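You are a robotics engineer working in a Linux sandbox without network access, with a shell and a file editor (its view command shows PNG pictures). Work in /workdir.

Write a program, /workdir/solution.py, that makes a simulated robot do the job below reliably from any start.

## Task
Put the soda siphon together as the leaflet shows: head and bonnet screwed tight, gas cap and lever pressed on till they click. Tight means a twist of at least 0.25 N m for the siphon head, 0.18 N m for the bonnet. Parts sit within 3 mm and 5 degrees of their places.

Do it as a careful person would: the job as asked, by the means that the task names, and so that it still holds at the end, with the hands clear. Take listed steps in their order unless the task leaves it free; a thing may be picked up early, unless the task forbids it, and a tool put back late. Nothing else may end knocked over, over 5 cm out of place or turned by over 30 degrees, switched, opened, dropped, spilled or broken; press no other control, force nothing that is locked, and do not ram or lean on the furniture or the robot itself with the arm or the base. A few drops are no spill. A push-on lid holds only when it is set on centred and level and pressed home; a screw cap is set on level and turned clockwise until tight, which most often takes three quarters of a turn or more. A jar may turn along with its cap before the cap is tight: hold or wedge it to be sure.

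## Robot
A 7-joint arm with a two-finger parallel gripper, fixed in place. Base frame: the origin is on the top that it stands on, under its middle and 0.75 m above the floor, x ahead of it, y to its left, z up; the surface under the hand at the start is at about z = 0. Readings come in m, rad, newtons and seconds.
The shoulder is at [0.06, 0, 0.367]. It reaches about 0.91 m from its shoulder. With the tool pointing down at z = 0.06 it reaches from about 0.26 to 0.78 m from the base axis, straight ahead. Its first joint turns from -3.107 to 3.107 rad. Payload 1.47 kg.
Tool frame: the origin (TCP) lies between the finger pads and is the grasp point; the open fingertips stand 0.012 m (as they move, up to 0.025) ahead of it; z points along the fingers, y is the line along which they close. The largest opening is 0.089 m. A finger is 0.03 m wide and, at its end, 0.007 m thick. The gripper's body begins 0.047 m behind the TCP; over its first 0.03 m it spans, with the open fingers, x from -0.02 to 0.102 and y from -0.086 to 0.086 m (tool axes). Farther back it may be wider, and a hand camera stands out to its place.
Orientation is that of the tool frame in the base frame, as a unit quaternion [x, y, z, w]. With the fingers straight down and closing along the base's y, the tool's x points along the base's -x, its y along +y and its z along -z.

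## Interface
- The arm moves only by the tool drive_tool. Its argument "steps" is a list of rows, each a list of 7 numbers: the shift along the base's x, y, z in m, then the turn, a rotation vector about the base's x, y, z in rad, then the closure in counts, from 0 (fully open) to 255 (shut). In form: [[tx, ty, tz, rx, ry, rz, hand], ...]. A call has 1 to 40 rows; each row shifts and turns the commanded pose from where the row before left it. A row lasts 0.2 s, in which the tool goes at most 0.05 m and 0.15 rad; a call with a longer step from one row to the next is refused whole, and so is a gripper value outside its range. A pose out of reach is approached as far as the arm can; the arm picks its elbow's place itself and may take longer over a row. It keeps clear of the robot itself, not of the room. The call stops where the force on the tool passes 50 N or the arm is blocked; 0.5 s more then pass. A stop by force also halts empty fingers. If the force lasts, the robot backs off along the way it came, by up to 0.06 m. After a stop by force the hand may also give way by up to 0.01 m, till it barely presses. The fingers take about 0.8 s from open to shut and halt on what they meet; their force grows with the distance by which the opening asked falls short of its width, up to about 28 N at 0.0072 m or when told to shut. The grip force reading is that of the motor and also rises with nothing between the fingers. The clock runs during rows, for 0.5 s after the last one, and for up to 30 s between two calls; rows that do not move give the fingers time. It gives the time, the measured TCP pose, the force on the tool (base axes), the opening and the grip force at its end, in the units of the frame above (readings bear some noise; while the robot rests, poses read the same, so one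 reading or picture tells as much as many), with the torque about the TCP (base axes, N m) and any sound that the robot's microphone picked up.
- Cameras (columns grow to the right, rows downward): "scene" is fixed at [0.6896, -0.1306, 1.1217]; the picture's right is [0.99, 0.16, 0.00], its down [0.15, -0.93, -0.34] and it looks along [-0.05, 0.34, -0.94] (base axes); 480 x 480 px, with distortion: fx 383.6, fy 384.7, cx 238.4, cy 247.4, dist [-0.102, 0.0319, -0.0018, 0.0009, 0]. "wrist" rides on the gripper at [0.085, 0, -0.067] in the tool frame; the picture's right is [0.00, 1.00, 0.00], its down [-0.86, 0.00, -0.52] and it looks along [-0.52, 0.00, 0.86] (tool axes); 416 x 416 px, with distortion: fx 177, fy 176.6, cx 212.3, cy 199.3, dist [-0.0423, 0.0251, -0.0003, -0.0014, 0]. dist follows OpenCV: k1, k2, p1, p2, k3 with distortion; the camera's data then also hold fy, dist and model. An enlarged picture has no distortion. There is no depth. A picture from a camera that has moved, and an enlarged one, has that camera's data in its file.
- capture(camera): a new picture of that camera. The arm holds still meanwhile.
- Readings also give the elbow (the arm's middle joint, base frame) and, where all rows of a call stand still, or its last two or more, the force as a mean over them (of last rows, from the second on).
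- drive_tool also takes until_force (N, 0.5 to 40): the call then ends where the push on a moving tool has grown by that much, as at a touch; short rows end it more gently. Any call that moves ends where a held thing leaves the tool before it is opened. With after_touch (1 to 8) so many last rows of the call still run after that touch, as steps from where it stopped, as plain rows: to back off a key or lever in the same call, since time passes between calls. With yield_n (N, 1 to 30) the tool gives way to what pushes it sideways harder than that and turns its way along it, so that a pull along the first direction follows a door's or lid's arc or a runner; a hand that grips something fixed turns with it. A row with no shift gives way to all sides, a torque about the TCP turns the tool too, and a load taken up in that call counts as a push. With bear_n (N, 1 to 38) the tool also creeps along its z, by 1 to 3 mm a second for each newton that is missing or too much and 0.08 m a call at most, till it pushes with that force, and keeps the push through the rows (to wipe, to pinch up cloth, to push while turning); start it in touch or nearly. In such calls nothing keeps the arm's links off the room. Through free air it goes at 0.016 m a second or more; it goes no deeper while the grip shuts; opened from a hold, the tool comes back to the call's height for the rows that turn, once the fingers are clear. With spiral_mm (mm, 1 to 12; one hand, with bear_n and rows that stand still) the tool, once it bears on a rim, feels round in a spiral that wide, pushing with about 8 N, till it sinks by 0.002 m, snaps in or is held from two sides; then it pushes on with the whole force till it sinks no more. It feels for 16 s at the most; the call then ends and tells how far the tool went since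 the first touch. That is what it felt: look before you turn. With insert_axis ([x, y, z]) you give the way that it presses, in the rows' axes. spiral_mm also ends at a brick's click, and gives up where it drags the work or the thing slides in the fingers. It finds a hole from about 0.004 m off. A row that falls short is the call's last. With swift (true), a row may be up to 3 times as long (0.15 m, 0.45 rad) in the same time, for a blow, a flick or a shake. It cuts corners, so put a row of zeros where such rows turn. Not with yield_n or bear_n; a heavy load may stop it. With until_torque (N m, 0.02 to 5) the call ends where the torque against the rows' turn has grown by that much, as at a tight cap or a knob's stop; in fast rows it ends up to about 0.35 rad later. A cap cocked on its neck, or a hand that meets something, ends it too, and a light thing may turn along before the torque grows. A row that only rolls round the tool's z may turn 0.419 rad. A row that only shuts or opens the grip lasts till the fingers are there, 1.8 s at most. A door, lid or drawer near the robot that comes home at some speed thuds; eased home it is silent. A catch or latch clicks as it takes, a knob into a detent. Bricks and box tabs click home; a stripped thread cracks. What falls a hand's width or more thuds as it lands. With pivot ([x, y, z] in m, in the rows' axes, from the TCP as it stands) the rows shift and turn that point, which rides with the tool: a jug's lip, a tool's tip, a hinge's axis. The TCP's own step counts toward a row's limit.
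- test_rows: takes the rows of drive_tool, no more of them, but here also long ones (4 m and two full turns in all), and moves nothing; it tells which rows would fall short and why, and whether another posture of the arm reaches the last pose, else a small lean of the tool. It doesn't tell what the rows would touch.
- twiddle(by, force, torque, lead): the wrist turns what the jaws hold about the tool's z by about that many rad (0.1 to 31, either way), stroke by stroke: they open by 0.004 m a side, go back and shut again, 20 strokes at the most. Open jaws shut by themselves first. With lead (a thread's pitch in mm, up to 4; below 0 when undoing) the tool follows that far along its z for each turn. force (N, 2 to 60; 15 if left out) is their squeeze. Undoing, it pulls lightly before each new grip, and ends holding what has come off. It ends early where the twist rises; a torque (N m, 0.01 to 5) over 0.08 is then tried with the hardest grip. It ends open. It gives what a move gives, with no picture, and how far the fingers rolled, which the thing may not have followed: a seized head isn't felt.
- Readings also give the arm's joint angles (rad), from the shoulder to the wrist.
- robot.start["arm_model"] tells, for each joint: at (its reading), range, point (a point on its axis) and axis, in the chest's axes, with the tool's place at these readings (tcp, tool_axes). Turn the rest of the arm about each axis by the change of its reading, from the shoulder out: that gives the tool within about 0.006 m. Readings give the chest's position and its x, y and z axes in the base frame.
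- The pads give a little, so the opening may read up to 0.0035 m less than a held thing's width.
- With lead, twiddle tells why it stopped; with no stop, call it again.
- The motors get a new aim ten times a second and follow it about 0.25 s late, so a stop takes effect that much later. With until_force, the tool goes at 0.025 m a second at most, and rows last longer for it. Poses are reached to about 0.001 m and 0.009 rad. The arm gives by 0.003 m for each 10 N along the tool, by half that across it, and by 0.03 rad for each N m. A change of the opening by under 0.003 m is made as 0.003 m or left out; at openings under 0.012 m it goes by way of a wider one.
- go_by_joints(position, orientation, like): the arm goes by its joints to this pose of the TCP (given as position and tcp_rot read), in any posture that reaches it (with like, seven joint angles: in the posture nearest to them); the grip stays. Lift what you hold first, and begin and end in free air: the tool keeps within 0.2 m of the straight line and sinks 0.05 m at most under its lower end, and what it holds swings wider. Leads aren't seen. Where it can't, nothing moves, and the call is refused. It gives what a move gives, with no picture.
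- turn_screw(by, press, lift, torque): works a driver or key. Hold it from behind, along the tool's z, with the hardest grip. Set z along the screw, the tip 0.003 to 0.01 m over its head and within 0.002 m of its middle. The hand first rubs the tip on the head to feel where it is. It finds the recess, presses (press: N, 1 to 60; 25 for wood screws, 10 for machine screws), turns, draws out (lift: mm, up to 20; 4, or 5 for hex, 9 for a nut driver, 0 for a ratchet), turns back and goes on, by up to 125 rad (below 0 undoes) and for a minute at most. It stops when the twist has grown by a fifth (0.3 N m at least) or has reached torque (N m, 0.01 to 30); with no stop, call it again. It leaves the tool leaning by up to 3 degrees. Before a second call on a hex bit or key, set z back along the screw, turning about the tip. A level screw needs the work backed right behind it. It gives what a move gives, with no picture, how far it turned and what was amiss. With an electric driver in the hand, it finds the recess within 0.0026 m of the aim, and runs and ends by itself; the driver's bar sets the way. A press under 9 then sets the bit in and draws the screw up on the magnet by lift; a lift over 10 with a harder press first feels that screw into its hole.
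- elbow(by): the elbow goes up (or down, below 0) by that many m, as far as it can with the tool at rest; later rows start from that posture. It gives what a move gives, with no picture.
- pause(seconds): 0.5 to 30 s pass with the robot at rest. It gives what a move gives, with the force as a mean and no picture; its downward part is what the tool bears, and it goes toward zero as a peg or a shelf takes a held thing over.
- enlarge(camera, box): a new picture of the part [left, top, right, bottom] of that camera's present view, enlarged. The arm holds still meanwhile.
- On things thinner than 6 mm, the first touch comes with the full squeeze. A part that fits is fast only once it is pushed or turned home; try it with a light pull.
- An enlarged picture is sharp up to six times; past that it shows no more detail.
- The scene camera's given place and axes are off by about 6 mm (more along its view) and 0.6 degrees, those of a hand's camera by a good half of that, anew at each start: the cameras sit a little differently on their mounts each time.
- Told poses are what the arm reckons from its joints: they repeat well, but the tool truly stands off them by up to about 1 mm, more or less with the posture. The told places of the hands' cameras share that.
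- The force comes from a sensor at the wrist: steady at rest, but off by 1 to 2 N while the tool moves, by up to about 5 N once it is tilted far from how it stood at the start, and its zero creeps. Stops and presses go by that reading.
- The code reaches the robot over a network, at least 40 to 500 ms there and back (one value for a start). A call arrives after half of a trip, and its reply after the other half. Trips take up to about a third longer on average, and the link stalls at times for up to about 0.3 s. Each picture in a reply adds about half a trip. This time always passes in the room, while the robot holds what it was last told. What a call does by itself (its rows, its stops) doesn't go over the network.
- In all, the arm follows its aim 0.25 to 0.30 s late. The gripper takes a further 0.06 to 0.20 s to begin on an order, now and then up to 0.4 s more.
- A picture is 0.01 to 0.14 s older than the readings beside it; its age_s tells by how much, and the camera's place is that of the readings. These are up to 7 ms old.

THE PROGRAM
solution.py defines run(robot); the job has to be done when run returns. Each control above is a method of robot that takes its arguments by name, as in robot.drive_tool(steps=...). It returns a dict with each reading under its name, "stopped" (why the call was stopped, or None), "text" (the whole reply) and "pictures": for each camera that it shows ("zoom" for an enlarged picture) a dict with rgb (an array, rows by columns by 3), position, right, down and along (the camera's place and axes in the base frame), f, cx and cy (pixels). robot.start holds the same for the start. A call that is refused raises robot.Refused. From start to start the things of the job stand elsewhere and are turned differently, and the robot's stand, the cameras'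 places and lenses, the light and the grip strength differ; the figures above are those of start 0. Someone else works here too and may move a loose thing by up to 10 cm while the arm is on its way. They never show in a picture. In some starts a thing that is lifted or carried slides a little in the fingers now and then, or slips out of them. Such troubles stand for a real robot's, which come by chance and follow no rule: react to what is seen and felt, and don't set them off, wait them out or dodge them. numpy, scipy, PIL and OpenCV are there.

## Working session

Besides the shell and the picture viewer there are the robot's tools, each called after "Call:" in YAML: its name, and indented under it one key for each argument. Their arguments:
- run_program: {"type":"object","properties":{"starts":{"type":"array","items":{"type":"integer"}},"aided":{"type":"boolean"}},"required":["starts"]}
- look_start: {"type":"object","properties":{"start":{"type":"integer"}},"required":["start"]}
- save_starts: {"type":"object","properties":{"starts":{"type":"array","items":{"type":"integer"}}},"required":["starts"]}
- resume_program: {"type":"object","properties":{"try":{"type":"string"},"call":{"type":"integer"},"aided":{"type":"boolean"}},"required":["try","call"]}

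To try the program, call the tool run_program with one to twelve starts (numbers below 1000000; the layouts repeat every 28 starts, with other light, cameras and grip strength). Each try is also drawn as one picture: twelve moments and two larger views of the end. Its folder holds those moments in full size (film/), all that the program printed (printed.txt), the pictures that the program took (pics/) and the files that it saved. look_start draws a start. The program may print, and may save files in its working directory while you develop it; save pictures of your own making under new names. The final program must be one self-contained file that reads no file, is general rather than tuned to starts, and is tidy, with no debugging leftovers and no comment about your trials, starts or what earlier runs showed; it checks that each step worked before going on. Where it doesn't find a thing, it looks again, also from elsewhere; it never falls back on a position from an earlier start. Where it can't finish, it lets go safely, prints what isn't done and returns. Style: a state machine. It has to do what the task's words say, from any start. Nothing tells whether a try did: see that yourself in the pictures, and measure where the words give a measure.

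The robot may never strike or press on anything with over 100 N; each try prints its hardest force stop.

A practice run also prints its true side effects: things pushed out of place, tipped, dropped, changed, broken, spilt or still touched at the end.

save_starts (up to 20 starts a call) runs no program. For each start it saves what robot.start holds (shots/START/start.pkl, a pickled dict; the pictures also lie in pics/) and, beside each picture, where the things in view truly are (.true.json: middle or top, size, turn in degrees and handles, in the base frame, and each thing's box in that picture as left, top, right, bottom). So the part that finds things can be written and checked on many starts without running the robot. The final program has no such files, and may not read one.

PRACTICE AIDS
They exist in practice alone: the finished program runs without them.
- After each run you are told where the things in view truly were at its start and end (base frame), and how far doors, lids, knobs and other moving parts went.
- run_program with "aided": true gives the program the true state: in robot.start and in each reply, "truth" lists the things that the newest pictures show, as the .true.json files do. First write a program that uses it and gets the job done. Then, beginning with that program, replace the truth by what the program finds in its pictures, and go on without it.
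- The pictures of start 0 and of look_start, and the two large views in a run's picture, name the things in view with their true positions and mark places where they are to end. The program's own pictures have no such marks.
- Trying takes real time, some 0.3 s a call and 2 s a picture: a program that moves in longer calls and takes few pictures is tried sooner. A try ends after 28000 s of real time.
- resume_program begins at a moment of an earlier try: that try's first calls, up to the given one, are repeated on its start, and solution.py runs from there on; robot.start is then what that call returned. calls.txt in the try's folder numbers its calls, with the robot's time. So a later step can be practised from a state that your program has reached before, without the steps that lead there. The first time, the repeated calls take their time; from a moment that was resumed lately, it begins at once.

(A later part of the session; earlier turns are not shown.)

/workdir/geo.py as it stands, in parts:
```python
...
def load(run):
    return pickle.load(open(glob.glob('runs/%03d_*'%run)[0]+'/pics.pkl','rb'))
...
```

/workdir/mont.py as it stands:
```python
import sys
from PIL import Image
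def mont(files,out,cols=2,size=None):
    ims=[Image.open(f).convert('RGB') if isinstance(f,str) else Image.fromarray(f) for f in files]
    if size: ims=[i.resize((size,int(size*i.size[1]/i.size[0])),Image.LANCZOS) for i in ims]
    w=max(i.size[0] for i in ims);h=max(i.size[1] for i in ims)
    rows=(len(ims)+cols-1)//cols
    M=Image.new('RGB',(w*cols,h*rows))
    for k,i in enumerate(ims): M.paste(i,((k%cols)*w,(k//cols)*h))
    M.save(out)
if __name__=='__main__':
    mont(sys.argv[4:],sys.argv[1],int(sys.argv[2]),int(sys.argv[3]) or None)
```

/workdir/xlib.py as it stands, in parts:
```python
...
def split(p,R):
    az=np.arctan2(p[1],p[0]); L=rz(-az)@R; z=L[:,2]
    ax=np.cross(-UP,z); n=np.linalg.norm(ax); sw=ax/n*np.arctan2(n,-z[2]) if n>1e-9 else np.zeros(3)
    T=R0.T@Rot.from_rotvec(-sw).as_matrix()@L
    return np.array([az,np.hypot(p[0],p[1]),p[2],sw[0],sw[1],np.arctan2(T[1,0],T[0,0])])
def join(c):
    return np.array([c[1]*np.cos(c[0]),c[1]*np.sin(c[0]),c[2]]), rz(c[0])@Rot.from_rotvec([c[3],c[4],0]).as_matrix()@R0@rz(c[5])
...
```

```bash
cd /workdir && cat xlib.py && cat geo.py && cat g1.py
```

```text
import numpy as np, pickle, time
from scipy.spatial.transform import Rotation as Rot
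np.set_printoptions(precision=4,suppress=True,linewidth=150)
UP=np.array([0,0,1.])
def unit(v): v=np.asarray(v,float); return v/np.linalg.norm(v)
def rz(a): return Rot.from_rotvec([0,0,a]).as_matrix()
def ry(a): return Rot.from_rotvec([0,a,0]).as_matrix()
def toolR(yaw,tilt=0):
    # yaw: heading the camera looks to (tool -x); tilt>0: fingers point along heading
    return rz(yaw)@ry(-tilt)@np.diag([-1.,1,-1])
class X:
    def __init__(s,robot,start=None,hand=0):
        s.r=robot; s.s0=robot.start if start is None else pickle.load(open(f'/workdir/shots/{start}/start.pkl','rb')); s.st=robot.start; s.hand=hand; s.pics=[]; s.truth={}
        s.note(robot.start)
    def note(s,r):
        if 'position' in r: s.st=r
        for t in r.get('truth',[]) or []: s.truth[t['name']]=t
        return r
    @property
    def p(s): return np.array(s.st['position'])
    @property
    def R(s): return Rot.from_quat(s.st['tcp_rot']).as_matrix()
    def rows(s,p,R=None,hand=None,step=0.045,turn=0.14,rv=None):
        if hand is not None: s.hand=hand
        d=np.array(p)-s.p
        if rv is None: rv=np.zeros(3) if R is None else Rot.from_matrix(R@s.R.T).as_rotvec()
        n=max(1,int(np.ceil(max(np.linalg.norm(d)/step,np.linalg.norm(rv)/turn))))
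        return [[*map(float,d/n),*map(float,np.array(rv)/n),s.hand]]*n
    def drive(s,rows,**k):
        for i in range(0,len(rows),40):
            r=s.note(s.r.drive_tool(steps=rows[i:i+40],**k))
            if r['stopped']: break
        return r
    def go(s,p,R=None,hand=None,step=0.045,turn=0.14,rv=None,**k):
        r=s.drive(s.rows(p,R,hand,step,turn,rv),**k)
        return r
    def grip(s,hand):
        s.hand=hand; return s.drive([[0,0,0,0,0,0,hand]])
    def keep(s,c,tag):
        s.pics.append(dict(c,tag=tag,p=s.p,R=s.R,opening=s.st['opening'],q=s.st['joint angles'],truth=dict(s.truth)))
    def cap(s,cam='wrist',tag=''):
        r=s.note(s.r.capture(camera=cam)); c=r['pictures'][cam]; s.keep(c,tag); return c
    def wcam(s):
        c=s.s0['pictures']['wrist']; R0=Rot.from_quat(s.s0['tcp_rot']).as_matrix(); p0=np.array(s.s0['position'])
        A=s.R@R0.T
        return dict(c,position=s.p+A@(c['position']-p0),right=A@c['right'],down=A@c['down'],along=A@c['along'])
    def zoom(s,P,rad,cam='wrist',tag=''):
        import cv2
        c=s.wcam() if cam=='wrist' else s.s0['pictures']['scene']
        v=np.array([c['right'],c['down'],c['along']])@(np.array(P)-c['position'])
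        K=np.array([[c['f'],0,c['cx']],[0,c['fy'],c['cy']],[0,0,1]])
        u=cv2.projectPoints(v[None],np.zeros(3),np.zeros(3),K,np.array(c['dist']))[0].ravel()
        W=c['rgb'].shape[0]; h=min(max(c['f']*rad/v[2],W/12),W/2)
        u=np.clip(u,h,W-h)
        r=s.note(s.r.enlarge(camera=cam,box=[int(u[0]-h),int(u[1]-h),int(u[0]+h),int(u[1]+h)]))
        z=r['pictures']['zoom']; s.keep(z,tag); return z
    def save(s,n='pics.pkl'): pickle.dump(s.pics,open(n,'wb'))
    def show(s,t=''):
        e=[l for l in snd(s.st) if not l.startswith('stopped in row')]
        e=[l for l in e if not l.startswith('mean force')]
        if e: print('   >>',e)
        r=s.st; print(t,'t',r['time'],'p',r['position'],'F',r['contact_force'],'T',r['ft_torque'],'open',r['opening'],r['grip_force'],'q7',r['joint angles'][6],'|',(r['stopped'] or '')[:70])
R0=np.diag([1.,-1,-1])
def wrap(a): return (a+np.pi)%(2*np.pi)-np.pi
def split(p,R):
    az=np.arctan2(p[1],p[0]); L=rz(-az)@R; z=L[:,2]
    ax=np.cross(-UP,z); n=np.linalg.norm(ax); sw=ax/n*np.arctan2(n,-z[2]) if n>1e-9 else np.zeros(3)
    T=R0.T@Rot.from_rotvec(-sw).as_matrix()@L
    return np.array([az,np.hypot(p[0],p[1]),p[2],sw[0],sw[1],np.arctan2(T[1,0],T[0,0])])
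def join(c):
    return np.array([c[1]*np.cos(c[0]),c[1]*np.sin(c[0]),c[2]]), rz(c[0])@Rot.from_rotvec([c[3],c[4],0]).as_matrix()@R0@rz(c[5])
def travel(x,p,R,hand=None):
    if hand is not None: x.hand=hand
    a=split(x.p,x.R); b=split(p,R)
    for n in range(1,200):
        P=[join(a+(b-a)*i/n) for i in range(n+1)]
        rows=[[*map(float,q[0]-o[0]),*map(float,Rot.from_matrix(q[1]@o[1].T).as_rotvec()),x.hand] for o,q in zip(P,P[1:])]
        A=np.array(rows)
        if np.linalg.norm(A[:,:3],axis=1).max()<0.048 and np.linalg.norm(A[:,3:6],axis=1).max()<0.145: break
    return x.drive(rows)
def twistR(p,tw,out=0,side=0):
    return join(np.array([np.arctan2(p[1],p[0]),1,0,side,-out,tw]))[1]
class Arm:
    def __init__(s,st):
        m=st['arm_model']; s.q0=np.array(m['at']); s.lim=np.array(m['range']); o=np.array(st['chest position'])
        s.pt=np.array(m['point'])+o; s.ax=np.array(m['axis']); s.ax/=np.linalg.norm(s.ax,axis=1)[:,None]
        s.tcp=np.array(m['tcp'])+o; s.Rt=Rot.from_matrix(np.array(m['tool_axes']).T).as_matrix()
    def fk(s,q):
        Rs=Rot.from_rotvec(s.ax*(np.array(q)-s.q0)[:,None]).as_matrix()
        R=np.eye(3); t=np.zeros(3); P=[];A=[]
        for i in range(7):
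            P.append(R@s.pt[i]+t); A.append(R@s.ax[i])
            t=R@(s.pt[i]-Rs[i]@s.pt[i])+t; R=R@Rs[i]
        return R@s.tcp+t,R@s.Rt,np.array(P),np.array(A)
    def ik(s,p,R,q=None):
        if q is None:
            c=split(p,R); q=np.array([c[0],0.2,0,1.6,0,1.0,c[5]])
        q=np.array(q,float); w=np.array([1,1,.15,1,1,1,1.])
        for it in range(60):
            pp,RR,P,A=s.fk(q)
            e=np.r_[p-pp,Rot.from_matrix(R@RR.T).as_rotvec()*.3]
            if np.linalg.norm(e)<1e-4: return q
            J=np.r_[np.cross(A,pp-P).T,A.T*.3]*w
            d=w*(J.T@np.linalg.solve(J@J.T+1e-4*np.eye(6),e))
            q=np.clip(q+d*min(1,.4/np.abs(d).max()),s.lim[:,0]+.02,s.lim[:,1]-.02)
        return None
def jgo(x,p,R):
    if not hasattr(x,'arm'): x.arm=Arm(x.s0)
    q=x.arm.ik(np.array(p),R); assert q is not None,('no ik',p)
    r=x.note(x.r.go_by_joints(position=list(map(float,p)),orientation=list(map(float,Rot.from_matrix(R).as_quat())),like=list(map(float,q))))
    x.q=q
    return r
def err(x,p,R): return np.r_[(x.p-p)*1000,Rot.from_matrix(x.R@R.T).as_rotvec()*1000].round(1)
def cnt(w): return float(np.clip(255*(1-w/0.0888),0,255))
def fine(x,p,R,tol=.00035,n=6):
    p=np.array(p)
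    for i in range(n):
        e=p-x.p
        if np.linalg.norm(e[:2])<tol and abs(e[2])<.0008: break
        x.drive([[*map(float,e*.7),0,0,0,x.hand]])
def both(x,P,rad,tag):
    x.zoom(P,rad,tag=tag); x.zoom(P,rad,cam='scene',tag=tag+' S')
def snd(r): return [l for l in r['text'].split('\n') if not l.split(':')[0] in ('time','position','tcp_rot','contact_force','ft_torque','opening','grip_force','joint angles','elbow',"joints allow a turn about the tool's z of",'chest position','chest axes')]
def touch(x,d,f=3,**k):
    r=x.go(x.p+[0,0,-d],step=.002,until_force=f,**k); x.show('touch'); return r
def tr(x,*names):
    for n in names:
        t=x.truth[n]; print('  T',n,t['centre'],t['yaw'],t['tilt'],t['foot_top_z'],{k:v for k,v in t.items() if k not in('name','centre','yaw','tilt','size','foot_top_z')})
def headpose(t):
    a=np.radians(t['yaw']-90); ax=np.array([np.cos(a),np.sin(a),0]); Xd=-np.cross(UP,ax)*np.cos(.19)+UP*np.sin(.19)
    R=np.array([Xd,np.cross(ax,Xd),ax]).T
    return R,np.array(t['centre'])-R@[-.01,0,.027]
def frame(z,xh):
    z=unit(z); xx=unit(np.array(xh)-z*np.dot(xh,z)); return np.array([xx,np.cross(z,xx),z]).T
import numpy as np, cv2, pickle, glob
from scipy.spatial.transform import Rotation as Rot
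from scipy.optimize import least_squares
from mont import mont
np.set_printoptions(precision=2,suppress=True,linewidth=150)
def rz(a): return Rot.from_rotvec([0,0,a]).as_matrix()
def rod(a,b,ra,rb=None,n=32):
    a=np.array(a,float);b=np.array(b,float);d=(b-a)/np.linalg.norm(b-a)
    u=np.cross([0,1,0],d);u/=np.linalg.norm(u);v=np.cross(d,u);t=np.arange(n)*2*np.pi/n
    c=np.cos(t)[:,None]*u+np.sin(t)[:,None]*v
    return np.r_[a+ra*c,b+(ra if rb is None else rb)*c]
def drum(z0,z1,r,r1=None,x=0): return rod([x,0,z0],[x,0,z1],r,r1)
def bar(a,b,hw,ht,y=0):
    a=np.array([a[0],y,a[1]],float);b=np.array([b[0],y,b[1]],float);d=(b-a)/np.linalg.norm(b-a);u=np.cross([0,1,0],d)
    return np.array([e+i*ht*u+[0,j*hw,0] for e in(a,b) for i in(-1,1) for j in(-1,1)])
def load(run):
    return pickle.load(open(glob.glob('runs/%03d_*'%run)[0]+'/pics.pkl','rb'))
def proj(v,X,d=None):
    M=np.array([v['right'],v['down'],v['along']]);c=(X-v['position'])@M.T
    if d is not None: c=Rot.from_rotvec(d[3:]).apply(c-d[:3])
    return c[:,:2]/c[:,2:]*v['f']+[v['cx'],v['cy']]
def contour(pieces,v,d):
    H,W=v['rgb'].shape[:2];m=np.zeros((H,W),np.uint8);out=[]
    P=[proj(v,p,d) for p in pieces];I=[cv2.convexHull(p.astype(np.float32),returnPoints=False).ravel() for p in P]
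    for p,i in zip(P,I): cv2.fillConvexPoly(m,np.round(p[i]*16).astype(np.int32),1,shift=4)
    off=0
    for p,i in zip(P,I):
        j=np.roll(i,-1);e=p[j]-p[i];L=np.linalg.norm(e,axis=1);c=np.r_[0,np.cumsum(L)]
        s=np.arange(0.5,c[-1],3.);k=np.searchsorted(c,s)-1;t=(s-c[k])/L[k]
        x=p[i[k]]+e[k]*t[:,None];n=e[k][:,::-1]*[1,-1]/L[k][:,None]
        o=np.round(x+2.5*n).astype(int);ok=(o>3).all(1)&(o<W-3).all(1);ok[ok]=m[o[ok,1],o[ok,0]]==0
        out.append(np.c_[i[k]+off,j[k]+off,t,x,n][ok]);off+=len(p)
    return np.concatenate(out)
def edges(v,x,n,L):
    s=np.arange(-L,L+.1,.5);g=(x[:,None]+n[:,None]*s[:,None]).astype(np.float32)
    im=cv2.GaussianBlur(v['rgb'].astype(np.float32),(0,0),.8)
    c=cv2.remap(im,g[...,0],g[...,1],cv2.INTER_LINEAR,borderMode=cv2.BORDER_REPLICATE)
    c=np.log(c+25);D=c[:,4:]-c[:,:-4];m=D.mean(2,keepdims=True)
    E=np.sqrt(((D-m)**2).sum(2)+v.get('lw',.3)*m[...,0]**2)*np.exp(-.5*(s[2:-2]/L)**2)
    return s[2:-2][E.argmax(1)],E.max(1)
def fitshape(fn,p0,free,groups,Ls=(14,14,10,8,6,4,4),out='v/a.png',size=330,cols=5,prior=3.):
    # groups: list of (views, R0, t0, posefree mask)
    keys=list(free);ng=len(groups)
    cams={}
    for g in groups:
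        for v in g[0]: cams.setdefault(v['cam'],len(cams))
    z=np.zeros(len(keys)+6*ng+6*len(cams))
    def un(z):
        p=dict(p0);p.update({k:p0[k]+z[i] for i,k in enumerate(keys)});S=fn(p);res=[]
        for gi,g in enumerate(groups):
            w=z[len(keys)+6*gi:][:6]*g[3];R=Rot.from_rotvec(w[3:]/50).as_matrix()@g[1]
            Wd=[s@R.T/1000+g[2]+w[:3]/1000 for s in S]
            for v in g[0]:
                d=z[len(keys)+6*ng+6*cams[v['cam']]:][:6]*[.001,.001,.001,.002,.002,.002];res.append((v,Wd,d))
        return p,res
    for L in Ls:
        obs=[]
        for v,Wd,d in un(z)[1]:
            c=contour(Wd,v,d);o,E=edges(v,c[:,3:5],c[:,5:7],L);k=E>.06;c=c[k];obs.append((c,c[:,3:5]+c[:,5:7]*o[k,None]))
        def f(z):
            r=[]
            for (v,Wd,d),(c,m) in zip(un(z)[1],obs):
                V=np.concatenate(Wd);X=V[c[:,0].astype(int)]*(1-c[:,2:3])+V[c[:,1].astype(int)]*c[:,2:3]
                r.append(((proj(v,X,d)-m)*c[:,5:7]).sum(1))
            return np.concatenate(r+[z/prior])
        s=least_squares(f,z,loss='soft_l1' if L>6 else 'cauchy',f_scale=1.,max_nfev=12);z=s.x
    p,res=un(z);print({k:round(float(p[k]),1) for k in keys});print('pose',z[len(keys):][:6*ng].reshape(-1,6));print('cam',z[len(keys)+6*ng:].reshape(-1,6),'mad',np.median(np.abs(s.fun)))
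    ims=[]
    for v,Wd,d in res:
        im=v['rgb'].copy()
        for w in Wd:
            cv2.polylines(im,[np.round(cv2.convexHull(proj(v,w,d).astype(np.float32))*16).astype(np.int32)],True,(0,255,0),1,cv2.LINE_AA,4)
        ims.append(im)
    mont(ims,out,cols,size)
    return p
def views(run,idx):
    P=load(run);return [dict(P[i],cam=(run,P[i]['rgb'].shape[0])) for i in idx]
from geo import *
def head(p):
    return [drum(0,p['h1'],p['r1']),drum(p['h1'],p['h2'],p['r2']),drum(p['h2'],p['h3'],p['r3']),drum(p['h3'],p['h4'],p['r4']),
      bar((15,p['az']),(p['ax'],p['az']),p['aw'],p['at']),drum(p['az'],p['sz'],p['sr'],x=p['sx']),
      rod([-15,0,p['p0']],[-p['p1x'],0,p['p1z']],p['pr']),rod([-p['p1x'],0,p['p1z']],[-p['p2x'],0,p['p2z']],p['pr'])]
p0=dict(h1=29,r1=20,h2=33,r2=20,h3=36,r3=12.5,h4=54,r4=10.5,az=22,ax=45,aw=6,at=3.5,sz=38,sr=4.5,sx=36,p0=25,p1x=48,p1z=25,pr=4.5,p2x=61,p2z=11)
a=np.radians(-46+90);ax=np.array([np.cos(a),np.sin(a),0])
import sys
sg=float(sys.argv[1]);sx=float(sys.argv[2]);ax=ax*sg
X=np.cross([0,0,1],ax)*sx;R=np.array([X,np.cross(ax,X),ax]).T
t=np.array([.473,-.002,.02])-R@[-.010,0,.027]
fitshape(head,p0,[k for k in p0 if k not in('h1','h2','r2','h3','r3')],[(views(4,[1,2,3,4]),R,t,np.ones(6))],cols=4,size=416,Ls=(20,20,14,10,8,6,4,4) if len(sys.argv)<4 else (2,))
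```

```bash
cd /workdir && cat mont.py pm.py && for i in 6 7 8 9 10 11 12 13 14; do echo "#### e$i"; cat e$i.py; done; ls shots/0 shots/0/pics; cat shots/0/pics/*scene*.true.json | head -80
```

```text
import sys
from PIL import Image
def mont(files,out,cols=2,size=None):
    ims=[Image.open(f).convert('RGB') if isinstance(f,str) else Image.fromarray(f) for f in files]
    if size: ims=[i.resize((size,int(size*i.size[1]/i.size[0])),Image.LANCZOS) for i in ims]
    w=max(i.size[0] for i in ims);h=max(i.size[1] for i in ims)
    rows=(len(ims)+cols-1)//cols
    M=Image.new('RGB',(w*cols,h*rows))
    for k,i in enumerate(ims): M.paste(i,((k%cols)*w,(k//cols)*h))
    M.save(out)
if __name__=='__main__':
    mont(sys.argv[4:],sys.argv[1],int(sys.argv[2]),int(sys.argv[3]) or None)
import sys,pickle,glob
from mont import mont
# pm.py run a b cols size
D=glob.glob('runs/%03d_*'%int(sys.argv[1]))[0]
P=pickle.load(open(D+'/pics.pkl','rb'))
a,b=int(sys.argv[2]),int(sys.argv[3])
print([(i,p['tag']) for i,p in enumerate(P)][a:b])
mont([p['rgb'] for p in P[a:b]],'v/a.png',int(sys.argv[4]),int(sys.argv[5]) if len(sys.argv)>5 else 400)
#### e6
def run(robot):
    x=X(robot,3,0); x.note(robot.pause(seconds=.5)); x.zoom([.643,.377,.02],.06,'scene')
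    H,o=headpose(x.truth['siphon head']); ax=H[:,2]
    R=frame(-UP,ax); p=o+ax*.0525; p[2]=.034
    x.go([*p[:2],.08],R,hand=cnt(.04)); fine(x,[*p[:2],.08],R); x.go(p); x.grip(255); x.show('grip'); x.go([*p[:2],.12]); both(x,x.p-ax*.02,.06,'held'); x.show(); tr(x,'siphon head')
    x.go([.62,.2,.12]); q=np.array([.52,.02,.12]); ax=-unit([*q[:2],0]); ax=rz(.35)@ax; R=frame(-UP,ax)
    jgo(x,q,R); x.go([*q[:2],.045]); touch(x,.02); x.grip(cnt(.04)); x.go(q); x.zoom([*q[:2],.02],.08,'scene'); tr(x,'siphon head')
    H,o=headpose(x.truth['siphon head']); ax=H[:,2]; th=np.radians(55)
    z=-ax*np.sin(th)-UP*np.cos(th); R=frame(z,UP)
    tip=o+ax*.0425+R[:,0]*.006; p=tip-z*.0255
    jgo(x,p-z*.06+[0,0,.03],R); x.go(p-z*.04,R); x.zoom(o+ax*.03,.06,tag='pre'); x.go(p,R,step=.01,until_force=5); x.show('at'); x.grip(255); x.show('grip'); both(x,o+ax*.03,.06,'held')
    x.go(p+[0,0,.08]); x.show(); x.zoom(x.p,.08,'scene'); tr(x,'siphon head')
    Q=Rot.from_rotvec(np.cross(ax,UP)*np.pi/2).as_matrix(); R2=Q@R; o2=np.array([.5,.02,0.]); p2=o2+Q@(p-o)
    x.go(p2+[0,0,.06],R2); x.show(); x.zoom(x.p,.08,'scene'); tr(x,'siphon head'); print(p2)
    x.go(p2+[0,0,.01],R2); touch(x,.02); both(x,o2+[0,0,.03],.06,'down'); x.grip(cnt(.04)); x.go(x.p-R2[:,2]*.05); x.zoom(o2+[0,0,.03],.06,'scene'); tr(x,'siphon head')
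    x.save()
#### e7
def run(robot):
    x=X(robot,3,cnt(.04)); x.note(robot.pause(seconds=.5)); x.go(x.p+[0,0,.08]); x.zoom([.5,.02,.02],.06,'scene')
    t=x.truth['siphon head']; a=np.radians(t['yaw']+90); Xd=np.array([np.cos(a),np.sin(a),0]); o=np.array([*t['centre'][:2],0])+Xd*.010
    R=frame(-UP,Xd); 
    if split(o,R)[5]>0: R=frame(-UP,-Xd)
    jgo(x,o+[0,0,.12],R); x.grip(cnt(.065)); fine(x,o+[0,0,.085],R); x.zoom(o+[0,0,.03],.07,tag='pre'); x.go(o+[0,0,.036]); x.grip(255); x.show('grip')
    x.go(o+[0,0,.26]); both(x,x.p-[0,0,.01],.06,'held'); tr(x,'siphon head'); x.show()
    B=np.array([.45,.295,.171]); R=twistR(B,-2.6); jgo(x,B+[0,0,.09],R); x.zoom(B+[0,0,.02],.06,'scene'); 
    t=x.truth['siphon head']; a=np.radians(t['yaw']+90); o=np.array(t['centre'])+.01*np.array([np.cos(a),np.sin(a),0]); off=x.p-o; print(off)
    fine(x,B+[off[0],off[1],.058],R); both(x,B+[0,0,.02],.06,'over'); tr(x,'siphon head')
    touch(x,.04,4); x.zoom(B+[0,0,.02],.06,'scene'); tr(x,'siphon head','neck seal')
    x.drive([[0]*6+[255]]*3,bear_n=6); x.show('bear')
    for i in range(13):
        x.drive([[0,0,0,0,0,-.2,255]]*2,bear_n=6,until_torque=.35); x.show(i)
        if i%4==3: x.zoom(B+[0,0,.02],.06,'scene'); tr(x,'siphon head','siphon bottle')
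        if x.st['stopped']: break
    x.save()
#### e8
def run(robot):
    x=X(robot,3,255); B=np.array([.4505,.2955,.171])
    for k in range(3):
        p=x.p; x.grip(cnt(.065)); x.go(p+[0,0,.045]); x.drive([[0,0,0,0,0,np.pi/8,x.hand]]*8); fine(x,p+[0,0,.045],None); x.go(p+[0,0,.001]); x.grip(255); x.show('regrip')
        for i in range(7):
            x.drive([[0,0,0,0,0,-.075,255]]*6,bear_n=4,until_torque=.3); x.show(i)
            if x.st['stopped']: break
        if x.st['stopped']: break
    x.note(robot.pause(seconds=.5)); x.show()
    for i in range(4):
        x.drive([[0,0,0,0,0,-.01,255]]+[[0]*6+[255]]*2); x.show('more')
        if abs(x.st['ft_torque'][2])>.5: break
    x.grip(cnt(.065)); x.go(x.p+[0,0,.065]); both(x,B+[0,0,.03],.06,'tight'); tr(x,'siphon head','siphon bottle')
    x.save()
#### e9
def run(robot):
    x=X(robot,3,cnt(.065)); B=np.array([.4507,.2955,.171]); x.note(robot.pause(seconds=.5))
    p=x.p-[0,0,.065]
    for k in range(3):
        x.grip(cnt(.065)); x.go(p+[0,0,.045]); x.drive([[0,0,0,0,0,np.pi/8,x.hand]]*8); fine(x,p+[0,0,.045],None); x.go(p+[0,0,.001]); x.grip(255); x.show('regrip')
        for i in range(7):
            x.drive([[0,0,0,0,0,-.075,255]]*6,bear_n=4,until_torque=.3); x.show(i)
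            if x.st['stopped']: break
        if x.st['stopped']: break
        p=x.p
    x.note(robot.pause(seconds=.5)); x.show()
    for i in range(8):
        x.drive([[0,0,0,0,0,-.02,255]]+[[0]*6+[255]]*2); x.show('more')
        if abs(x.st['ft_torque'][2])>.45: break
    x.grip(cnt(.065)); x.go(x.p+[0,0,.065]); both(x,B+[0,0,.03],.06,'tight'); tr(x,'siphon head','siphon bottle')
    x.save()
#### e10
def pick(x,P,R,z,w,hand,tag):
    jgo(x,[*P[:2],.3],R); x.go([*P[:2],z+.045],R,hand=cnt(w)); fine(x,[*P[:2],z+.045],R); x.zoom(P,.03,tag=tag); x.go([*P[:2],z]); x.grip(hand); x.show(tag+' grip')
    x.go([*P[:2],.3]); both(x,x.p-[0,0,.025],.03,tag+' held'); tr(x,tag); x.show()
    return x.p-x.truth[tag]['centre']
def run(robot):
    x=X(robot,3,cnt(.065)); B=np.array([.4507,.2953,.209]); x.note(robot.pause(seconds=.5)); x.go([*x.p[:2],.3])
    R=frame(-UP,[0,-1,0]); P=np.array([.456,.197,.011])
    pick(x,P,R,.039,.03,cnt(.009),'valve spring')
    x.go(B+[0,0,.05]); fine(x,B+[0,0,.044],R); both(x,B,.03,'over'); touch(x,.018,3); x.zoom(B,.03,'scene'); tr(x,'valve spring'); x.grip(cnt(.025)); x.go(x.p+[0,0,.04]); both(x,B,.03,'spring in'); tr(x,'valve spring'); x.go([*x.p[:2],.3])
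    P=np.array([.335,.212,.021]); R=frame(-UP,[0,-1,0])
    pick(x,P,R,.05,.025,255,'valve pin')
    x.go(B+[0,0,.08]); fine(x,B+[0,0,.066],R); both(x,B+[0,0,.01],.03,'over'); touch(x,.03,2); x.zoom(B+[0,0,.01],.03,'scene'); tr(x,'valve pin'); x.grip(cnt(.025)); x.go(x.p+[0,0,.04]); both(x,B+[0,0,.01],.03,'pin in'); tr(x,'valve pin','valve spring'); x.go([*x.p[:2],.3])
    P=np.array([.589,.176,.014]); R=twistR(P,0)
    off=pick(x,P,R,.034,.05,255,'bonnet')
    R=twistR(B,-2.6); jgo(x,B+[0,0,.09],R); fine(x,B+[0,0,.072],R); both(x,B+[0,0,.03],.03,'over'); touch(x,.06,3); x.zoom(B+[0,0,.01],.03,'scene'); tr(x,'bonnet','valve pin')
    for f in (5,9):
        x.drive([[0]*6+[255]]*5,bear_n=f); x.show('bear')
    for i in range(6):
        x.drive([[0,0,0,0,0,-.15,255]]*6,bear_n=9,until_torque=.2); x.show(i)
        if x.st['stopped']: break
    x.zoom(B+[0,0,.01],.03,'scene'); tr(x,'bonnet','valve pin','valve spring')
    x.save()
#### e11
def pick(x,P,R,z,w,hand,tag):
    jgo(x,[*P[:2],.3],R); x.go([*P[:2],z+.045],R,hand=cnt(w)); fine(x,[*P[:2],z+.045],R); x.zoom(P,.03,tag=tag); x.go([*P[:2],z]); x.grip(hand); x.show(tag+' grip')
    x.go([*P[:2],.3]); x.zoom(x.p-[0,0,.025],.03,tag=tag+' held'); tr(x,tag)
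def press(x,n):
    for i in range(n):
        x.drive([[0,0,-.001,0,0,0,x.hand]]*2+[[0]*6+[x.hand]]*2); x.show('press')
        if x.st['stopped'] or x.st['contact_force'][2]>42 or 'click' in x.st['text']: break
def run(robot):
    x=X(robot,3,255); B=np.array([.4507,.2953,.209])
    for i in range(3):
        x.note(robot.twiddle(by=20,force=25,torque=.28,lead=2)); x.show('twiddle'); x.zoom(B+[0,0,.01],.03,'scene'); tr(x,'bonnet','valve pin','siphon head')
        if 'twist' in x.st['text']: break
    x.hand=cnt(.045); x.go([*x.p[:2],.3])
    t=x.truth['siphon head']; a=np.radians(t['yaw']+90); Xd=np.array([np.cos(a),np.sin(a),0]); S=B+Xd*.038; S[2]=.1915
    P=np.array([.57,.231,.008]); R=frame(-UP,Xd); pick(x,P+Xd*.003,R,.030,.04,255,'gas cap')
    off=x.p-x.truth['gas cap']['centre']; x.go(S+Xd*.003+[0,0,.05]); fine(x,S+Xd*.003+[0,0,.036],R); both(x,S,.03,'over'); touch(x,.02,3); x.zoom(S,.03,'scene'); tr(x,'gas cap')
    press(x,10); x.zoom(S,.03,'scene'); tr(x,'gas cap'); x.go(x.p+[0,0,.0]); x.drive([[0,0,.003,0,0,0,cnt(.03)]]+[[0]*6+[cnt(.03)]]*3); x.hand=cnt(.03); x.go([*x.p[:2],.3]); both(x,S,.04,'cap on'); tr(x,'gas cap')
    a=np.radians(155); L=np.array([np.cos(a),np.sin(a),0]); P=np.array([.7513,.2444,0]); z=-UP*np.cos(.4)-L*np.sin(.4); R=frame(z,-L)
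    p=P+[0,0,.008]-z*.024; x.hand=cnt(.06); jgo(x,p+[0,0,.12],R); x.go(p+[0,0,.05]); x.zoom(P+[0,0,.02],.05,tag='lever'); x.go(p); x.grip(255); x.show('lever grip'); x.go(p+[0,0,.1]); x.go([.6,.15,.25]); both(x,x.p+z*.02,.05,'lever held'); tr(x,'soda lever')
    q=np.array([.55,.08,0]); jgo(x,q+p-P+[0,0,.1],R); x.go(q+p-P+[0,0,.008]); touch(x,.015); x.grip(cnt(.06)); x.go(x.p+[0,0,.06]); x.zoom(q+[0,0,.02],.05,'scene'); tr(x,'soda lever')
    t=x.truth['soda lever']; a=np.radians(t['yaw']+90); L=np.array([np.cos(a),np.sin(a),0]); P=np.array(t['centre'])-L*.018
    R=frame(-UP,-L); pick(x,P,R,.027,.06,255,'soda lever')
    R=frame(-UP,-Xd); jgo(x,B+[0,0,.09],R); fine(x,B+[0,0,.065],R); both(x,B+[0,0,.03],.05,'over'); touch(x,.04,3); x.zoom(B+[0,0,.02],.05,'scene'); tr(x,'soda lever')
    press(x,10); x.zoom(B+[0,0,.02],.05,'scene'); x.drive([[0,0,.003,0,0,0,cnt(.06)]]+[[0]*6+[cnt(.06)]]*3); x.hand=cnt(.06); x.go([*x.p[:2],.31]); both(x,B+[0,0,.02],.06,'lever on'); tr(x,'soda lever','bonnet','valve pin','siphon head')
    x.save()
#### e12
def press(x,n,lean):
    F0=np.array(x.st['contact_force']); d=np.zeros(2)
    for i in range(n):
        x.drive([[*map(float,d/2),-.001,0,0,0,x.hand]]*2+[[0]*6+[x.hand]]*2); x.show('press')
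        F=np.array(x.st['contact_force'])-F0; d=.00015*(F[:2]-lean*(F[2]+3))+np.array([-.8,-.55])*.00015
        if x.st['stopped'] or x.st['contact_force'][2]>44 or 'click' in x.st['text']: break
def run(robot):
    x=X(robot,3,0); B=np.array([.4505,.2953,.209]); x.note(robot.pause(seconds=.5))
    a=np.radians(-5); Xd=np.array([np.cos(a),np.sin(a),0]); S=B+Xd*.038; S[2]=.198
    R=x.R; x.grip(cnt(.02)); fine(x,B+[0,0,.055],R); touch(x,.02,3); press(x,20,np.zeros(2)); x.zoom(B+[0,0,.02],.05,'scene'); x.go([*x.p[:2],.31]); x.zoom(B+[0,0,.02],.05,'scene'); tr(x,'soda lever','gas cap','bonnet','valve pin')
    x.save()
#### e13
def press(x,n,lean):
    F0=np.array(x.st['contact_force']); d=np.zeros(2)
    for i in range(n):
        x.drive([[*map(float,d/2),-.001,0,0,0,x.hand]]*2+[[0]*6+[x.hand]]*2); x.show('press')
        F=np.array(x.st['contact_force'])-F0; d=.00015*(F[:2]-lean*(F[2]+3))+np.array([-.8,-.55])*.00015
        if x.st['stopped'] or x.st['contact_force'][2]>44 or 'heard' in x.st: break
def run(robot):
    x=X(robot,3,0); B=np.array([.4505,.2953,.209]); x.note(robot.pause(seconds=.5))
    a=np.radians(-5); Xd=np.array([np.cos(a),np.sin(a),0]); S=B+Xd*.038; S[2]=.198
    R=x.R; x.grip(cnt(.06)); x.go(B+[0,0,.036],R); x.grip(255); x.go(B+[0,0,.09]); x.go([.55,.08,.3]); x.go([.55,.08,.035]); touch(x,.015); x.grip(cnt(.06)); x.go([.55,.08,.3]); 
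    R=frame(-UP,Xd); jgo(x,S+Xd*.003+[0,0,.08],R); x.grip(cnt(.003)); fine(x,S+Xd*.003+[0,0,.035],R); x.zoom(S,.04,'scene'); touch(x,.02,2); press(x,20,Xd[:2]*.15); x.zoom(S,.04,'scene'); x.go([*x.p[:2],.3]); x.zoom(S,.04,'scene'); tr(x,'gas cap','siphon head','siphon bottle')
    R=twistR(B,0); x.hand=cnt(.045); jgo(x,B+[0,0,.07],R); x.grip(cnt(.045)); fine(x,B+[0,0,.05],R); x.go(B+[0,0,.022]); x.grip(255); x.show('grip')
    for i in range(12):
        x.drive([[0,0,0,0,0,-.03,255]]+[[0]*6+[255]]*2); x.show('more')
    x.grip(cnt(.045)); x.go(B+[0,0,.07]); x.zoom(S,.06,'scene'); tr(x,'bonnet','siphon head','siphon bottle')
    x.save()
#### e14
def yaws(x,B):
    x.zoom(B,.12,'scene'); print('   yaws',[x.truth[n]['yaw'] for n in('bonnet','siphon head','siphon bottle')],x.truth['bonnet']['foot_top_z'])
def run(robot):
    x=X(robot,3,0); B=np.array([.4505,.2953,.209]); x.note(robot.pause(seconds=.5))
    R=x.R; x.grip(cnt(.06)); x.go(B+[0,0,.036],R); x.grip(255); x.go(B+[0,0,.09]); x.go([.55,.08,.3]); x.go([.55,.08,.035]); touch(x,.015); x.grip(cnt(.06)); x.go([.55,.08,.3]); 
    R=twistR(B,-1.5); x.hand=cnt(.045); jgo(x,B+[0,0,.07],R); x.grip(cnt(.045)); fine(x,B+[0,0,.05],R); x.go(B+[0,0,.02]); x.grip(255); x.show('grip'); yaws(x,B)
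    for sg,T in ((1,.1),(1,.15),(1,.2),(-1,.25),(-1,.3),(-1,.4),(1,.2),(1,.3),(-1,.5),(-1,.7),(-1,1.)):
        x.drive([[0,0,0,0,0,sg*.04,255]]*(5 if sg>0 else 15),until_torque=T); x.show((sg,T)); yaws(x,B)
    x.save()
shots/0:
pics
start.pkl

shots/0/pics:
000_scene.json
000_scene.png
000_scene.true.json
000_wrist.json
000_wrist.png
000_wrist.true.json
{"time_s": 0.0, "things": [{"name": "riser tube", "centre": [0.315, 0.29, 0.101], "size": [0.026, 0.026, 0.166], "yaw": -7.0, "tilt": 0, "foot_top_z": [0.018, 0.184], "box": [127, 197, 137, 206]}, {"name": "neck seal", "centre": [0.579, 0.115, 0.004], "size": [0.026, 0.026, 0.008], "yaw": 138.0, "tilt": 0, "foot_top_z": [0.0, 0.008], "box": [213, 286, 222, 295]}, {"name": "valve spring", "centre": [0.441, 0.172, 0.011], "size": [0.012, 0.012, 0.022], "yaw": -113.0, "tilt": 0, "foot_top_z": [0.0, 0.022]}, {"name": "valve pin", "centre": [0.429, 0.402, 0.021], "size": [0.016, 0.016, 0.042], "yaw": 144.0, "tilt": 0, "foot_top_z": [0.0, 0.042], "box": [184, 192, 190, 199]}, {"name": "siphon head", "centre": [0.71, 0.13, 0.02], "size": [0.044, 0.11, 0.054], "yaw": -153.0, "tilt": 90, "foot_top_z": [-0.012, 0.052], "box": [245, 280, 280, 302]}, {"name": "bonnet", "centre": [0.802, 0.273, 0.014], "size": [0.031, 0.031, 0.027], "yaw": -157.0, "tilt": 0, "foot_top_z": [0.0, 0.027], "box": [292, 245, 303, 257]}, {"name": "gas cap", "centre": [0.585, 0.454, 0.008], "size": [0.018, 0.018, 0.015], "yaw": -168.0, "tilt": 0, "foot_top_z": [0.0, 0.015], "box": [234, 187, 240, 193]}, {"name": "soda lever", "centre": [0.858, 0.196, 0.02], "size": [0.039, 0.075, 0.041], "yaw": 85.0, "tilt": 0, "foot_top_z": [0.0, 0.041], "box": [302, 270, 326, 286]}, {"name": "peg board", "centre": [0.368, 0.269, 0.084], "size": [0.17, 0.09, 0.168], "yaw":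 -7.0, "tilt": 0, "foot_top_z": [0.0, 0.168], "box": [127, 197, 190, 253]}, {"name": "gas cartridge box", "centre": [0.18, 0.645, 0.036], "size": [0.095, 0.042, 0.072], "yaw": 6.0, "tilt": 0, "foot_top_z": [0.0, 0.072], "box": [114, 110, 148, 134]}]}
```

View /workdir/start0/pics/000_scene.png

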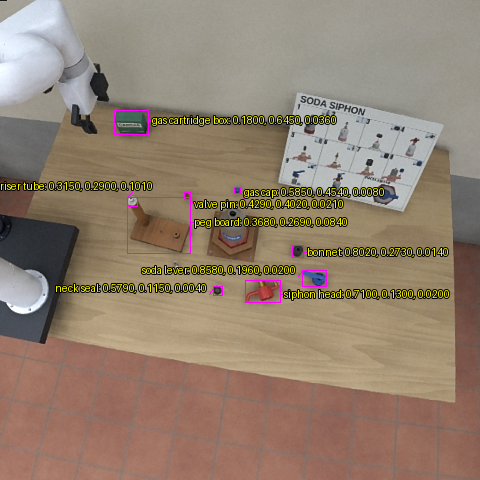

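View /workdir/start0/pics/000_wrist.png

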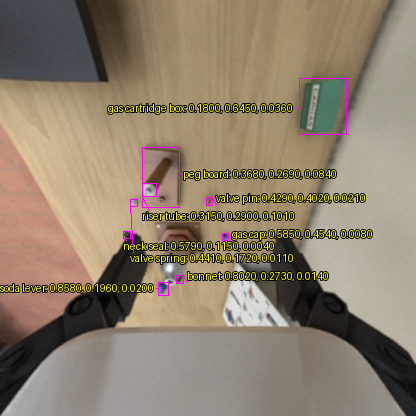

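```bash
cd /workdir && python3 - <<'E'
import json,glob,pickle,numpy as np
for s in range(20):
    T={}
    for f in glob.glob(f'shots/{s}/pics/*.true.json'):
        for t in json.load(open(f))['things']: T[t['name']]=t
    st=pickle.load(open(f'shots/{s}/start.pkl','rb'))
    print(s,'tcp',st['position'],'cam',np.round(st['pictures']['scene']['position'],2),'f',round(st['pictures']['scene']['f']))
    print('   ',' | '.join(f"{n.split()[-1] if n!='soda siphon' else n}:{t['centre'][0]:.2f},{t['centre'][1]:.2f},y{t['yaw']:.0f}"+(f",T{t['tilt']}" if t['tilt'] and n!='siphon head' else '') for n,t in T.items()))
E
python3 mont.py v/a.png 5 380 $(for s in $(seq 0 19); do echo shots/$s/pics/000_scene.png; done)
```

```text
0 tcp [0.2516, 0.4076, 0.3896] cam [ 0.69 -0.13  1.12] f 384
    tube:0.32,0.29,y-7 | seal:0.58,0.12,y138 | spring:0.44,0.17,y-113 | pin:0.43,0.40,y144 | head:0.71,0.13,y-153 | bonnet:0.80,0.27,y-157 | cap:0.58,0.45,y-168 | lever:0.86,0.20,y85 | board:0.37,0.27,y-7 | box:0.18,0.65,y6
1 tcp [0.3909, 0.018, 0.369] cam [1.14 0.05 0.77] f 426
    tube:0.69,-0.37,y-164 | seal:0.37,-0.44,y-144 | spring:0.72,-0.23,y90 | pin:0.34,-0.18,y-112 | head:0.27,-0.34,y83 | bonnet:0.42,-0.17,y51 | cap:0.45,-0.06,y107 | lever:0.09,-0.31,y-136 | bottle:0.45,-0.29,y180
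2 tcp [0.4623, -0.0288, 0.3045] cam [0.31 0.97 0.76] f 558
    tube:0.62,0.23,y-148 | seal:0.46,0.28,y122 | spring:0.48,0.35,y73 | pin:0.61,0.37,y57 | head:0.32,0.28,y-72 | bonnet:0.26,0.05,y-92 | cap:0.30,-0.17,y10 | lever:0.18,-0.08,y-177 | bottle:0.39,0.11,y-135 | leaflet:0.40,-0.33,y-133 | board:0.56,0.22,y-148
3 tcp [0.3172, 0.3368, 0.358] cam [ 0.08 -0.45  0.58] f 526
    tube:0.26,0.46,y-6 | seal:0.50,0.18,y87 | spring:0.46,0.20,y117 | pin:0.34,0.21,y-62 | head:0.64,0.38,y133 | bonnet:0.59,0.18,y131 | cap:0.57,0.23,y82 | lever:0.73,0.25,y65 | bottle:0.45,0.29,y0 | board:0.31,0.44,y-6
4 tcp [0.3931, -0.0552, 0.3767] cam [0.88 0.1  0.88] f 537
    tube:0.66,-0.27,y-152 | seal:0.46,-0.29,y104 | spring:0.59,-0.42,y158 | pin:0.58,-0.15,y-125 | head:0.01,-0.33,y116 | bonnet:0.21,-0.43,y-157 | cap:0.48,-0.17,y168 | lever:0.12,-0.36,y27 | bottle:0.35,-0.29,y180
5 tcp [0.4586, -0.0654, 0.3054] cam [ 0.56 -0.2   1.46] f 584
    tube:0.29,0.12,y31 | seal:0.36,0.29,y-110 | spring:0.66,0.04,y-103 | pin:0.62,0.05,y-75 | head:0.61,0.32,y99 | bonnet:0.48,0.13,y43 | cap:0.53,0.03,y-109 | lever:0.74,0.35,y-30 | board:0.35,0.13,y31 | bottle:0.60,0.20,y0
6 tcp [0.1796, 0.3292, 0.3121] cam [ 0.45 -0.18  1.08] f 549
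    tube:0.33,0.19,y-33 | seal:0.71,0.26,y141 | spring:0.53,0.12,y106 | pin:0.25,0.30,y165 | head:0.59,0.11,y83 | bonnet:0.83,0.17,y-89 | cap:0.72,0.18,y41 | lever:0.71,0.04,y-176 | box:0.18,0.59,y6 | board:0.37,0.14,y-33
7 tcp [0.4438, -0.1496, 0.3646] cam [ 0.57 -0.16  1.08] f 462
    tube:0.22,0.20,y-20 | seal:0.37,0.41,y-147 | spring:0.58,0.31,y-2 | pin:0.18,0.28,y-109 | head:0.73,0.24,y12 | bonnet:0.64,0.13,y1 | cap:0.82,0.27,y159 | lever:0.47,0.03,y62
8 tcp [0.3908, 0.02, 0.401] cam [ 0.87 -0.17  1.12] f 345
    tube:0.27,0.11,y14 | seal:0.52,-0.03,y100 | spring:0.46,0.08,y113 | pin:0.36,0.30,y57 | head:0.74,0.19,y-137 | bonnet:0.55,0.30,y143 | cap:0.53,0.05,y-94 | lever:0.66,0.07,y-142 | board:0.33,0.11,y14 | bottle:0.55,0.20,y0
9 tcp [0.4278, 0.3105, 0.3031] cam [-0.22 -0.29  0.93] f 558
    tube:0.66,0.26,y-121 | seal:0.81,0.23,y-40 | spring:0.71,0.13,y-78 | pin:0.44,-0.05,y15 | head:0.28,-0.19,y-169 | cap:0.38,0.14,y-57 | lever:0.25,0.03,y-92 | board:0.62,0.22,y-121 | bottle:0.46,0.04,y-135
10 tcp [0.4112, 0.2128, 0.3733] cam [ 1.29 -0.49  0.95] f 493
    tube:0.16,0.29,y-11 | seal:0.40,0.44,y164 | spring:0.17,0.40,y-15 | pin:0.44,0.16,y80 | head:0.59,0.32,y66 | bonnet:0.68,0.36,y171 | cap:0.55,0.43,y30 | lever:0.55,0.15,y-152 | bottle:0.45,0.29,y0 | board:0.21,0.26,y-11
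11 tcp [0.3831, 0.0036, 0.3641] cam [0.4  0.4  1.09] f 552
    tube:0.68,0.33,y-170 | seal:0.73,0.43,y33 | spring:0.50,0.28,y-137,T90 | pin:0.40,0.17,y2 | head:0.47,-0.00,y-46 | bonnet:0.31,-0.03,y164 | cap:0.59,0.07,y29 | lever:0.27,0.11,y-180 | bottle:0.53,0.18,y-135 | leaflet:0.60,-0.20,y-139
12 tcp [0.4555, 0.0832, 0.3053] cam [1.22 0.42 1.11] f 584
    tube:0.75,-0.19,y-180 | seal:0.35,-0.07,y43 | spring:0.61,-0.21,y-113 | pin:0.48,0.01,y-58 | head:0.40,0.03,y-6 | bonnet:0.30,-0.28,y-83 | cap:0.15,-0.30,y-161 | lever:0.35,-0.15,y-177 | bottle:0.50,-0.14,y180
13 tcp [0.4246, 0.0672, 0.3786] cam [ 1.55 -0.2   0.8 ] f 584
    tube:0.26,0.19,y11 | seal:0.40,0.07,y53 | spring:0.64,0.16,y169 | pin:0.34,0.30,y44 | head:0.83,0.23,y-14 | bonnet:0.50,0.06,y-7 | cap:0.43,0.30,y-104 | lever:0.65,0.06,y133 | bottle:0.55,0.20,y0 | board:0.32,0.19,y11
14 tcp [0.2137, -0.3516, 0.3779] cam [ 0.71 -0.03  1.04] f 484
    tube:0.71,-0.37,y-149 | seal:0.41,-0.14,y-102 | spring:0.48,-0.17,y-22 | pin:0.59,-0.32,y-141,T90 | head:0.31,-0.34,y92 | bonnet:0.23,-0.35,y-135 | cap:0.12,-0.40,y-69 | lever:0.25,-0.18,y141 | leaflet:0.21,-0.60,y174 | bottle:0.45,-0.29,y180
15 tcp [0.2684, -0.3427, 0.3971] cam [ 1.11 -1.1   0.86] f 577
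    tube:0.33,0.08,y-59 | seal:0.39,-0.13,y2 | spring:0.38,0.04,y-33 | pin:0.51,0.07,y11 | head:0.74,-0.24,y23 | bonnet:0.57,-0.46,y-98 | cap:0.69,-0.35,y-56 | lever:0.67,-0.16,y106
16 tcp [0.4481, -0.1164, 0.3251] cam [-0.03 -0.63  0.38] f 433
    tube:0.20,0.18,y30 | seal:0.46,0.38,y-3 | spring:0.32,0.20,y-65 | pin:0.38,0.18,y50 | head:0.83,0.14,y-95 | bonnet:0.50,0.09,y-49 | cap:0.69,0.05,y41 | lever:0.70,0.26,y-69 | bottle:0.50,0.24,y0
17 tcp [0.2975, 0.2734, 0.3262] cam [0.15 0.84 0.99] f 527
    tube:0.50,0.53,y-111 | seal:0.24,0.25,y-55 | spring:0.64,0.39,y-33 | pin:0.34,0.34,y136 | head:0.25,0.39,y45 | bonnet:0.45,0.16,y-78 | cap:0.50,0.19,y179 | lever:0.23,0.11,y98 | bottle:0.39,0.25,y-135 | board:0.46,0.48,y-111
18 tcp [0.4657, 0.253, 0.3805] cam [ 0.41 -0.38  1.08] f 374
    tube:0.32,0.23,y-20 | seal:0.18,-0.04,y121 | spring:0.43,0.03,y119 | pin:0.26,0.07,y51 | head:0.70,-0.38,y-71 | bonnet:0.51,-0.20,y35 | cap:0.40,-0.14,y-87 | lever:0.62,-0.03,y146 | board:0.37,0.20,y-20 | bottle:0.46,-0.04,y-45 | box:0.41,0.51,y-39
19 tcp [0.4506, -0.1043, 0.3192] cam [ 0.57 -0.14  1.09] f 516
    tube:0.39,0.36,y21 | seal:0.55,0.10,y-55 | spring:0.46,0.13,y97 | pin:0.28,0.28,y-177 | head:0.75,0.36,y-122 | bonnet:0.77,0.12,y95 | cap:0.73,0.26,y-21 | lever:0.59,0.36,y157
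```

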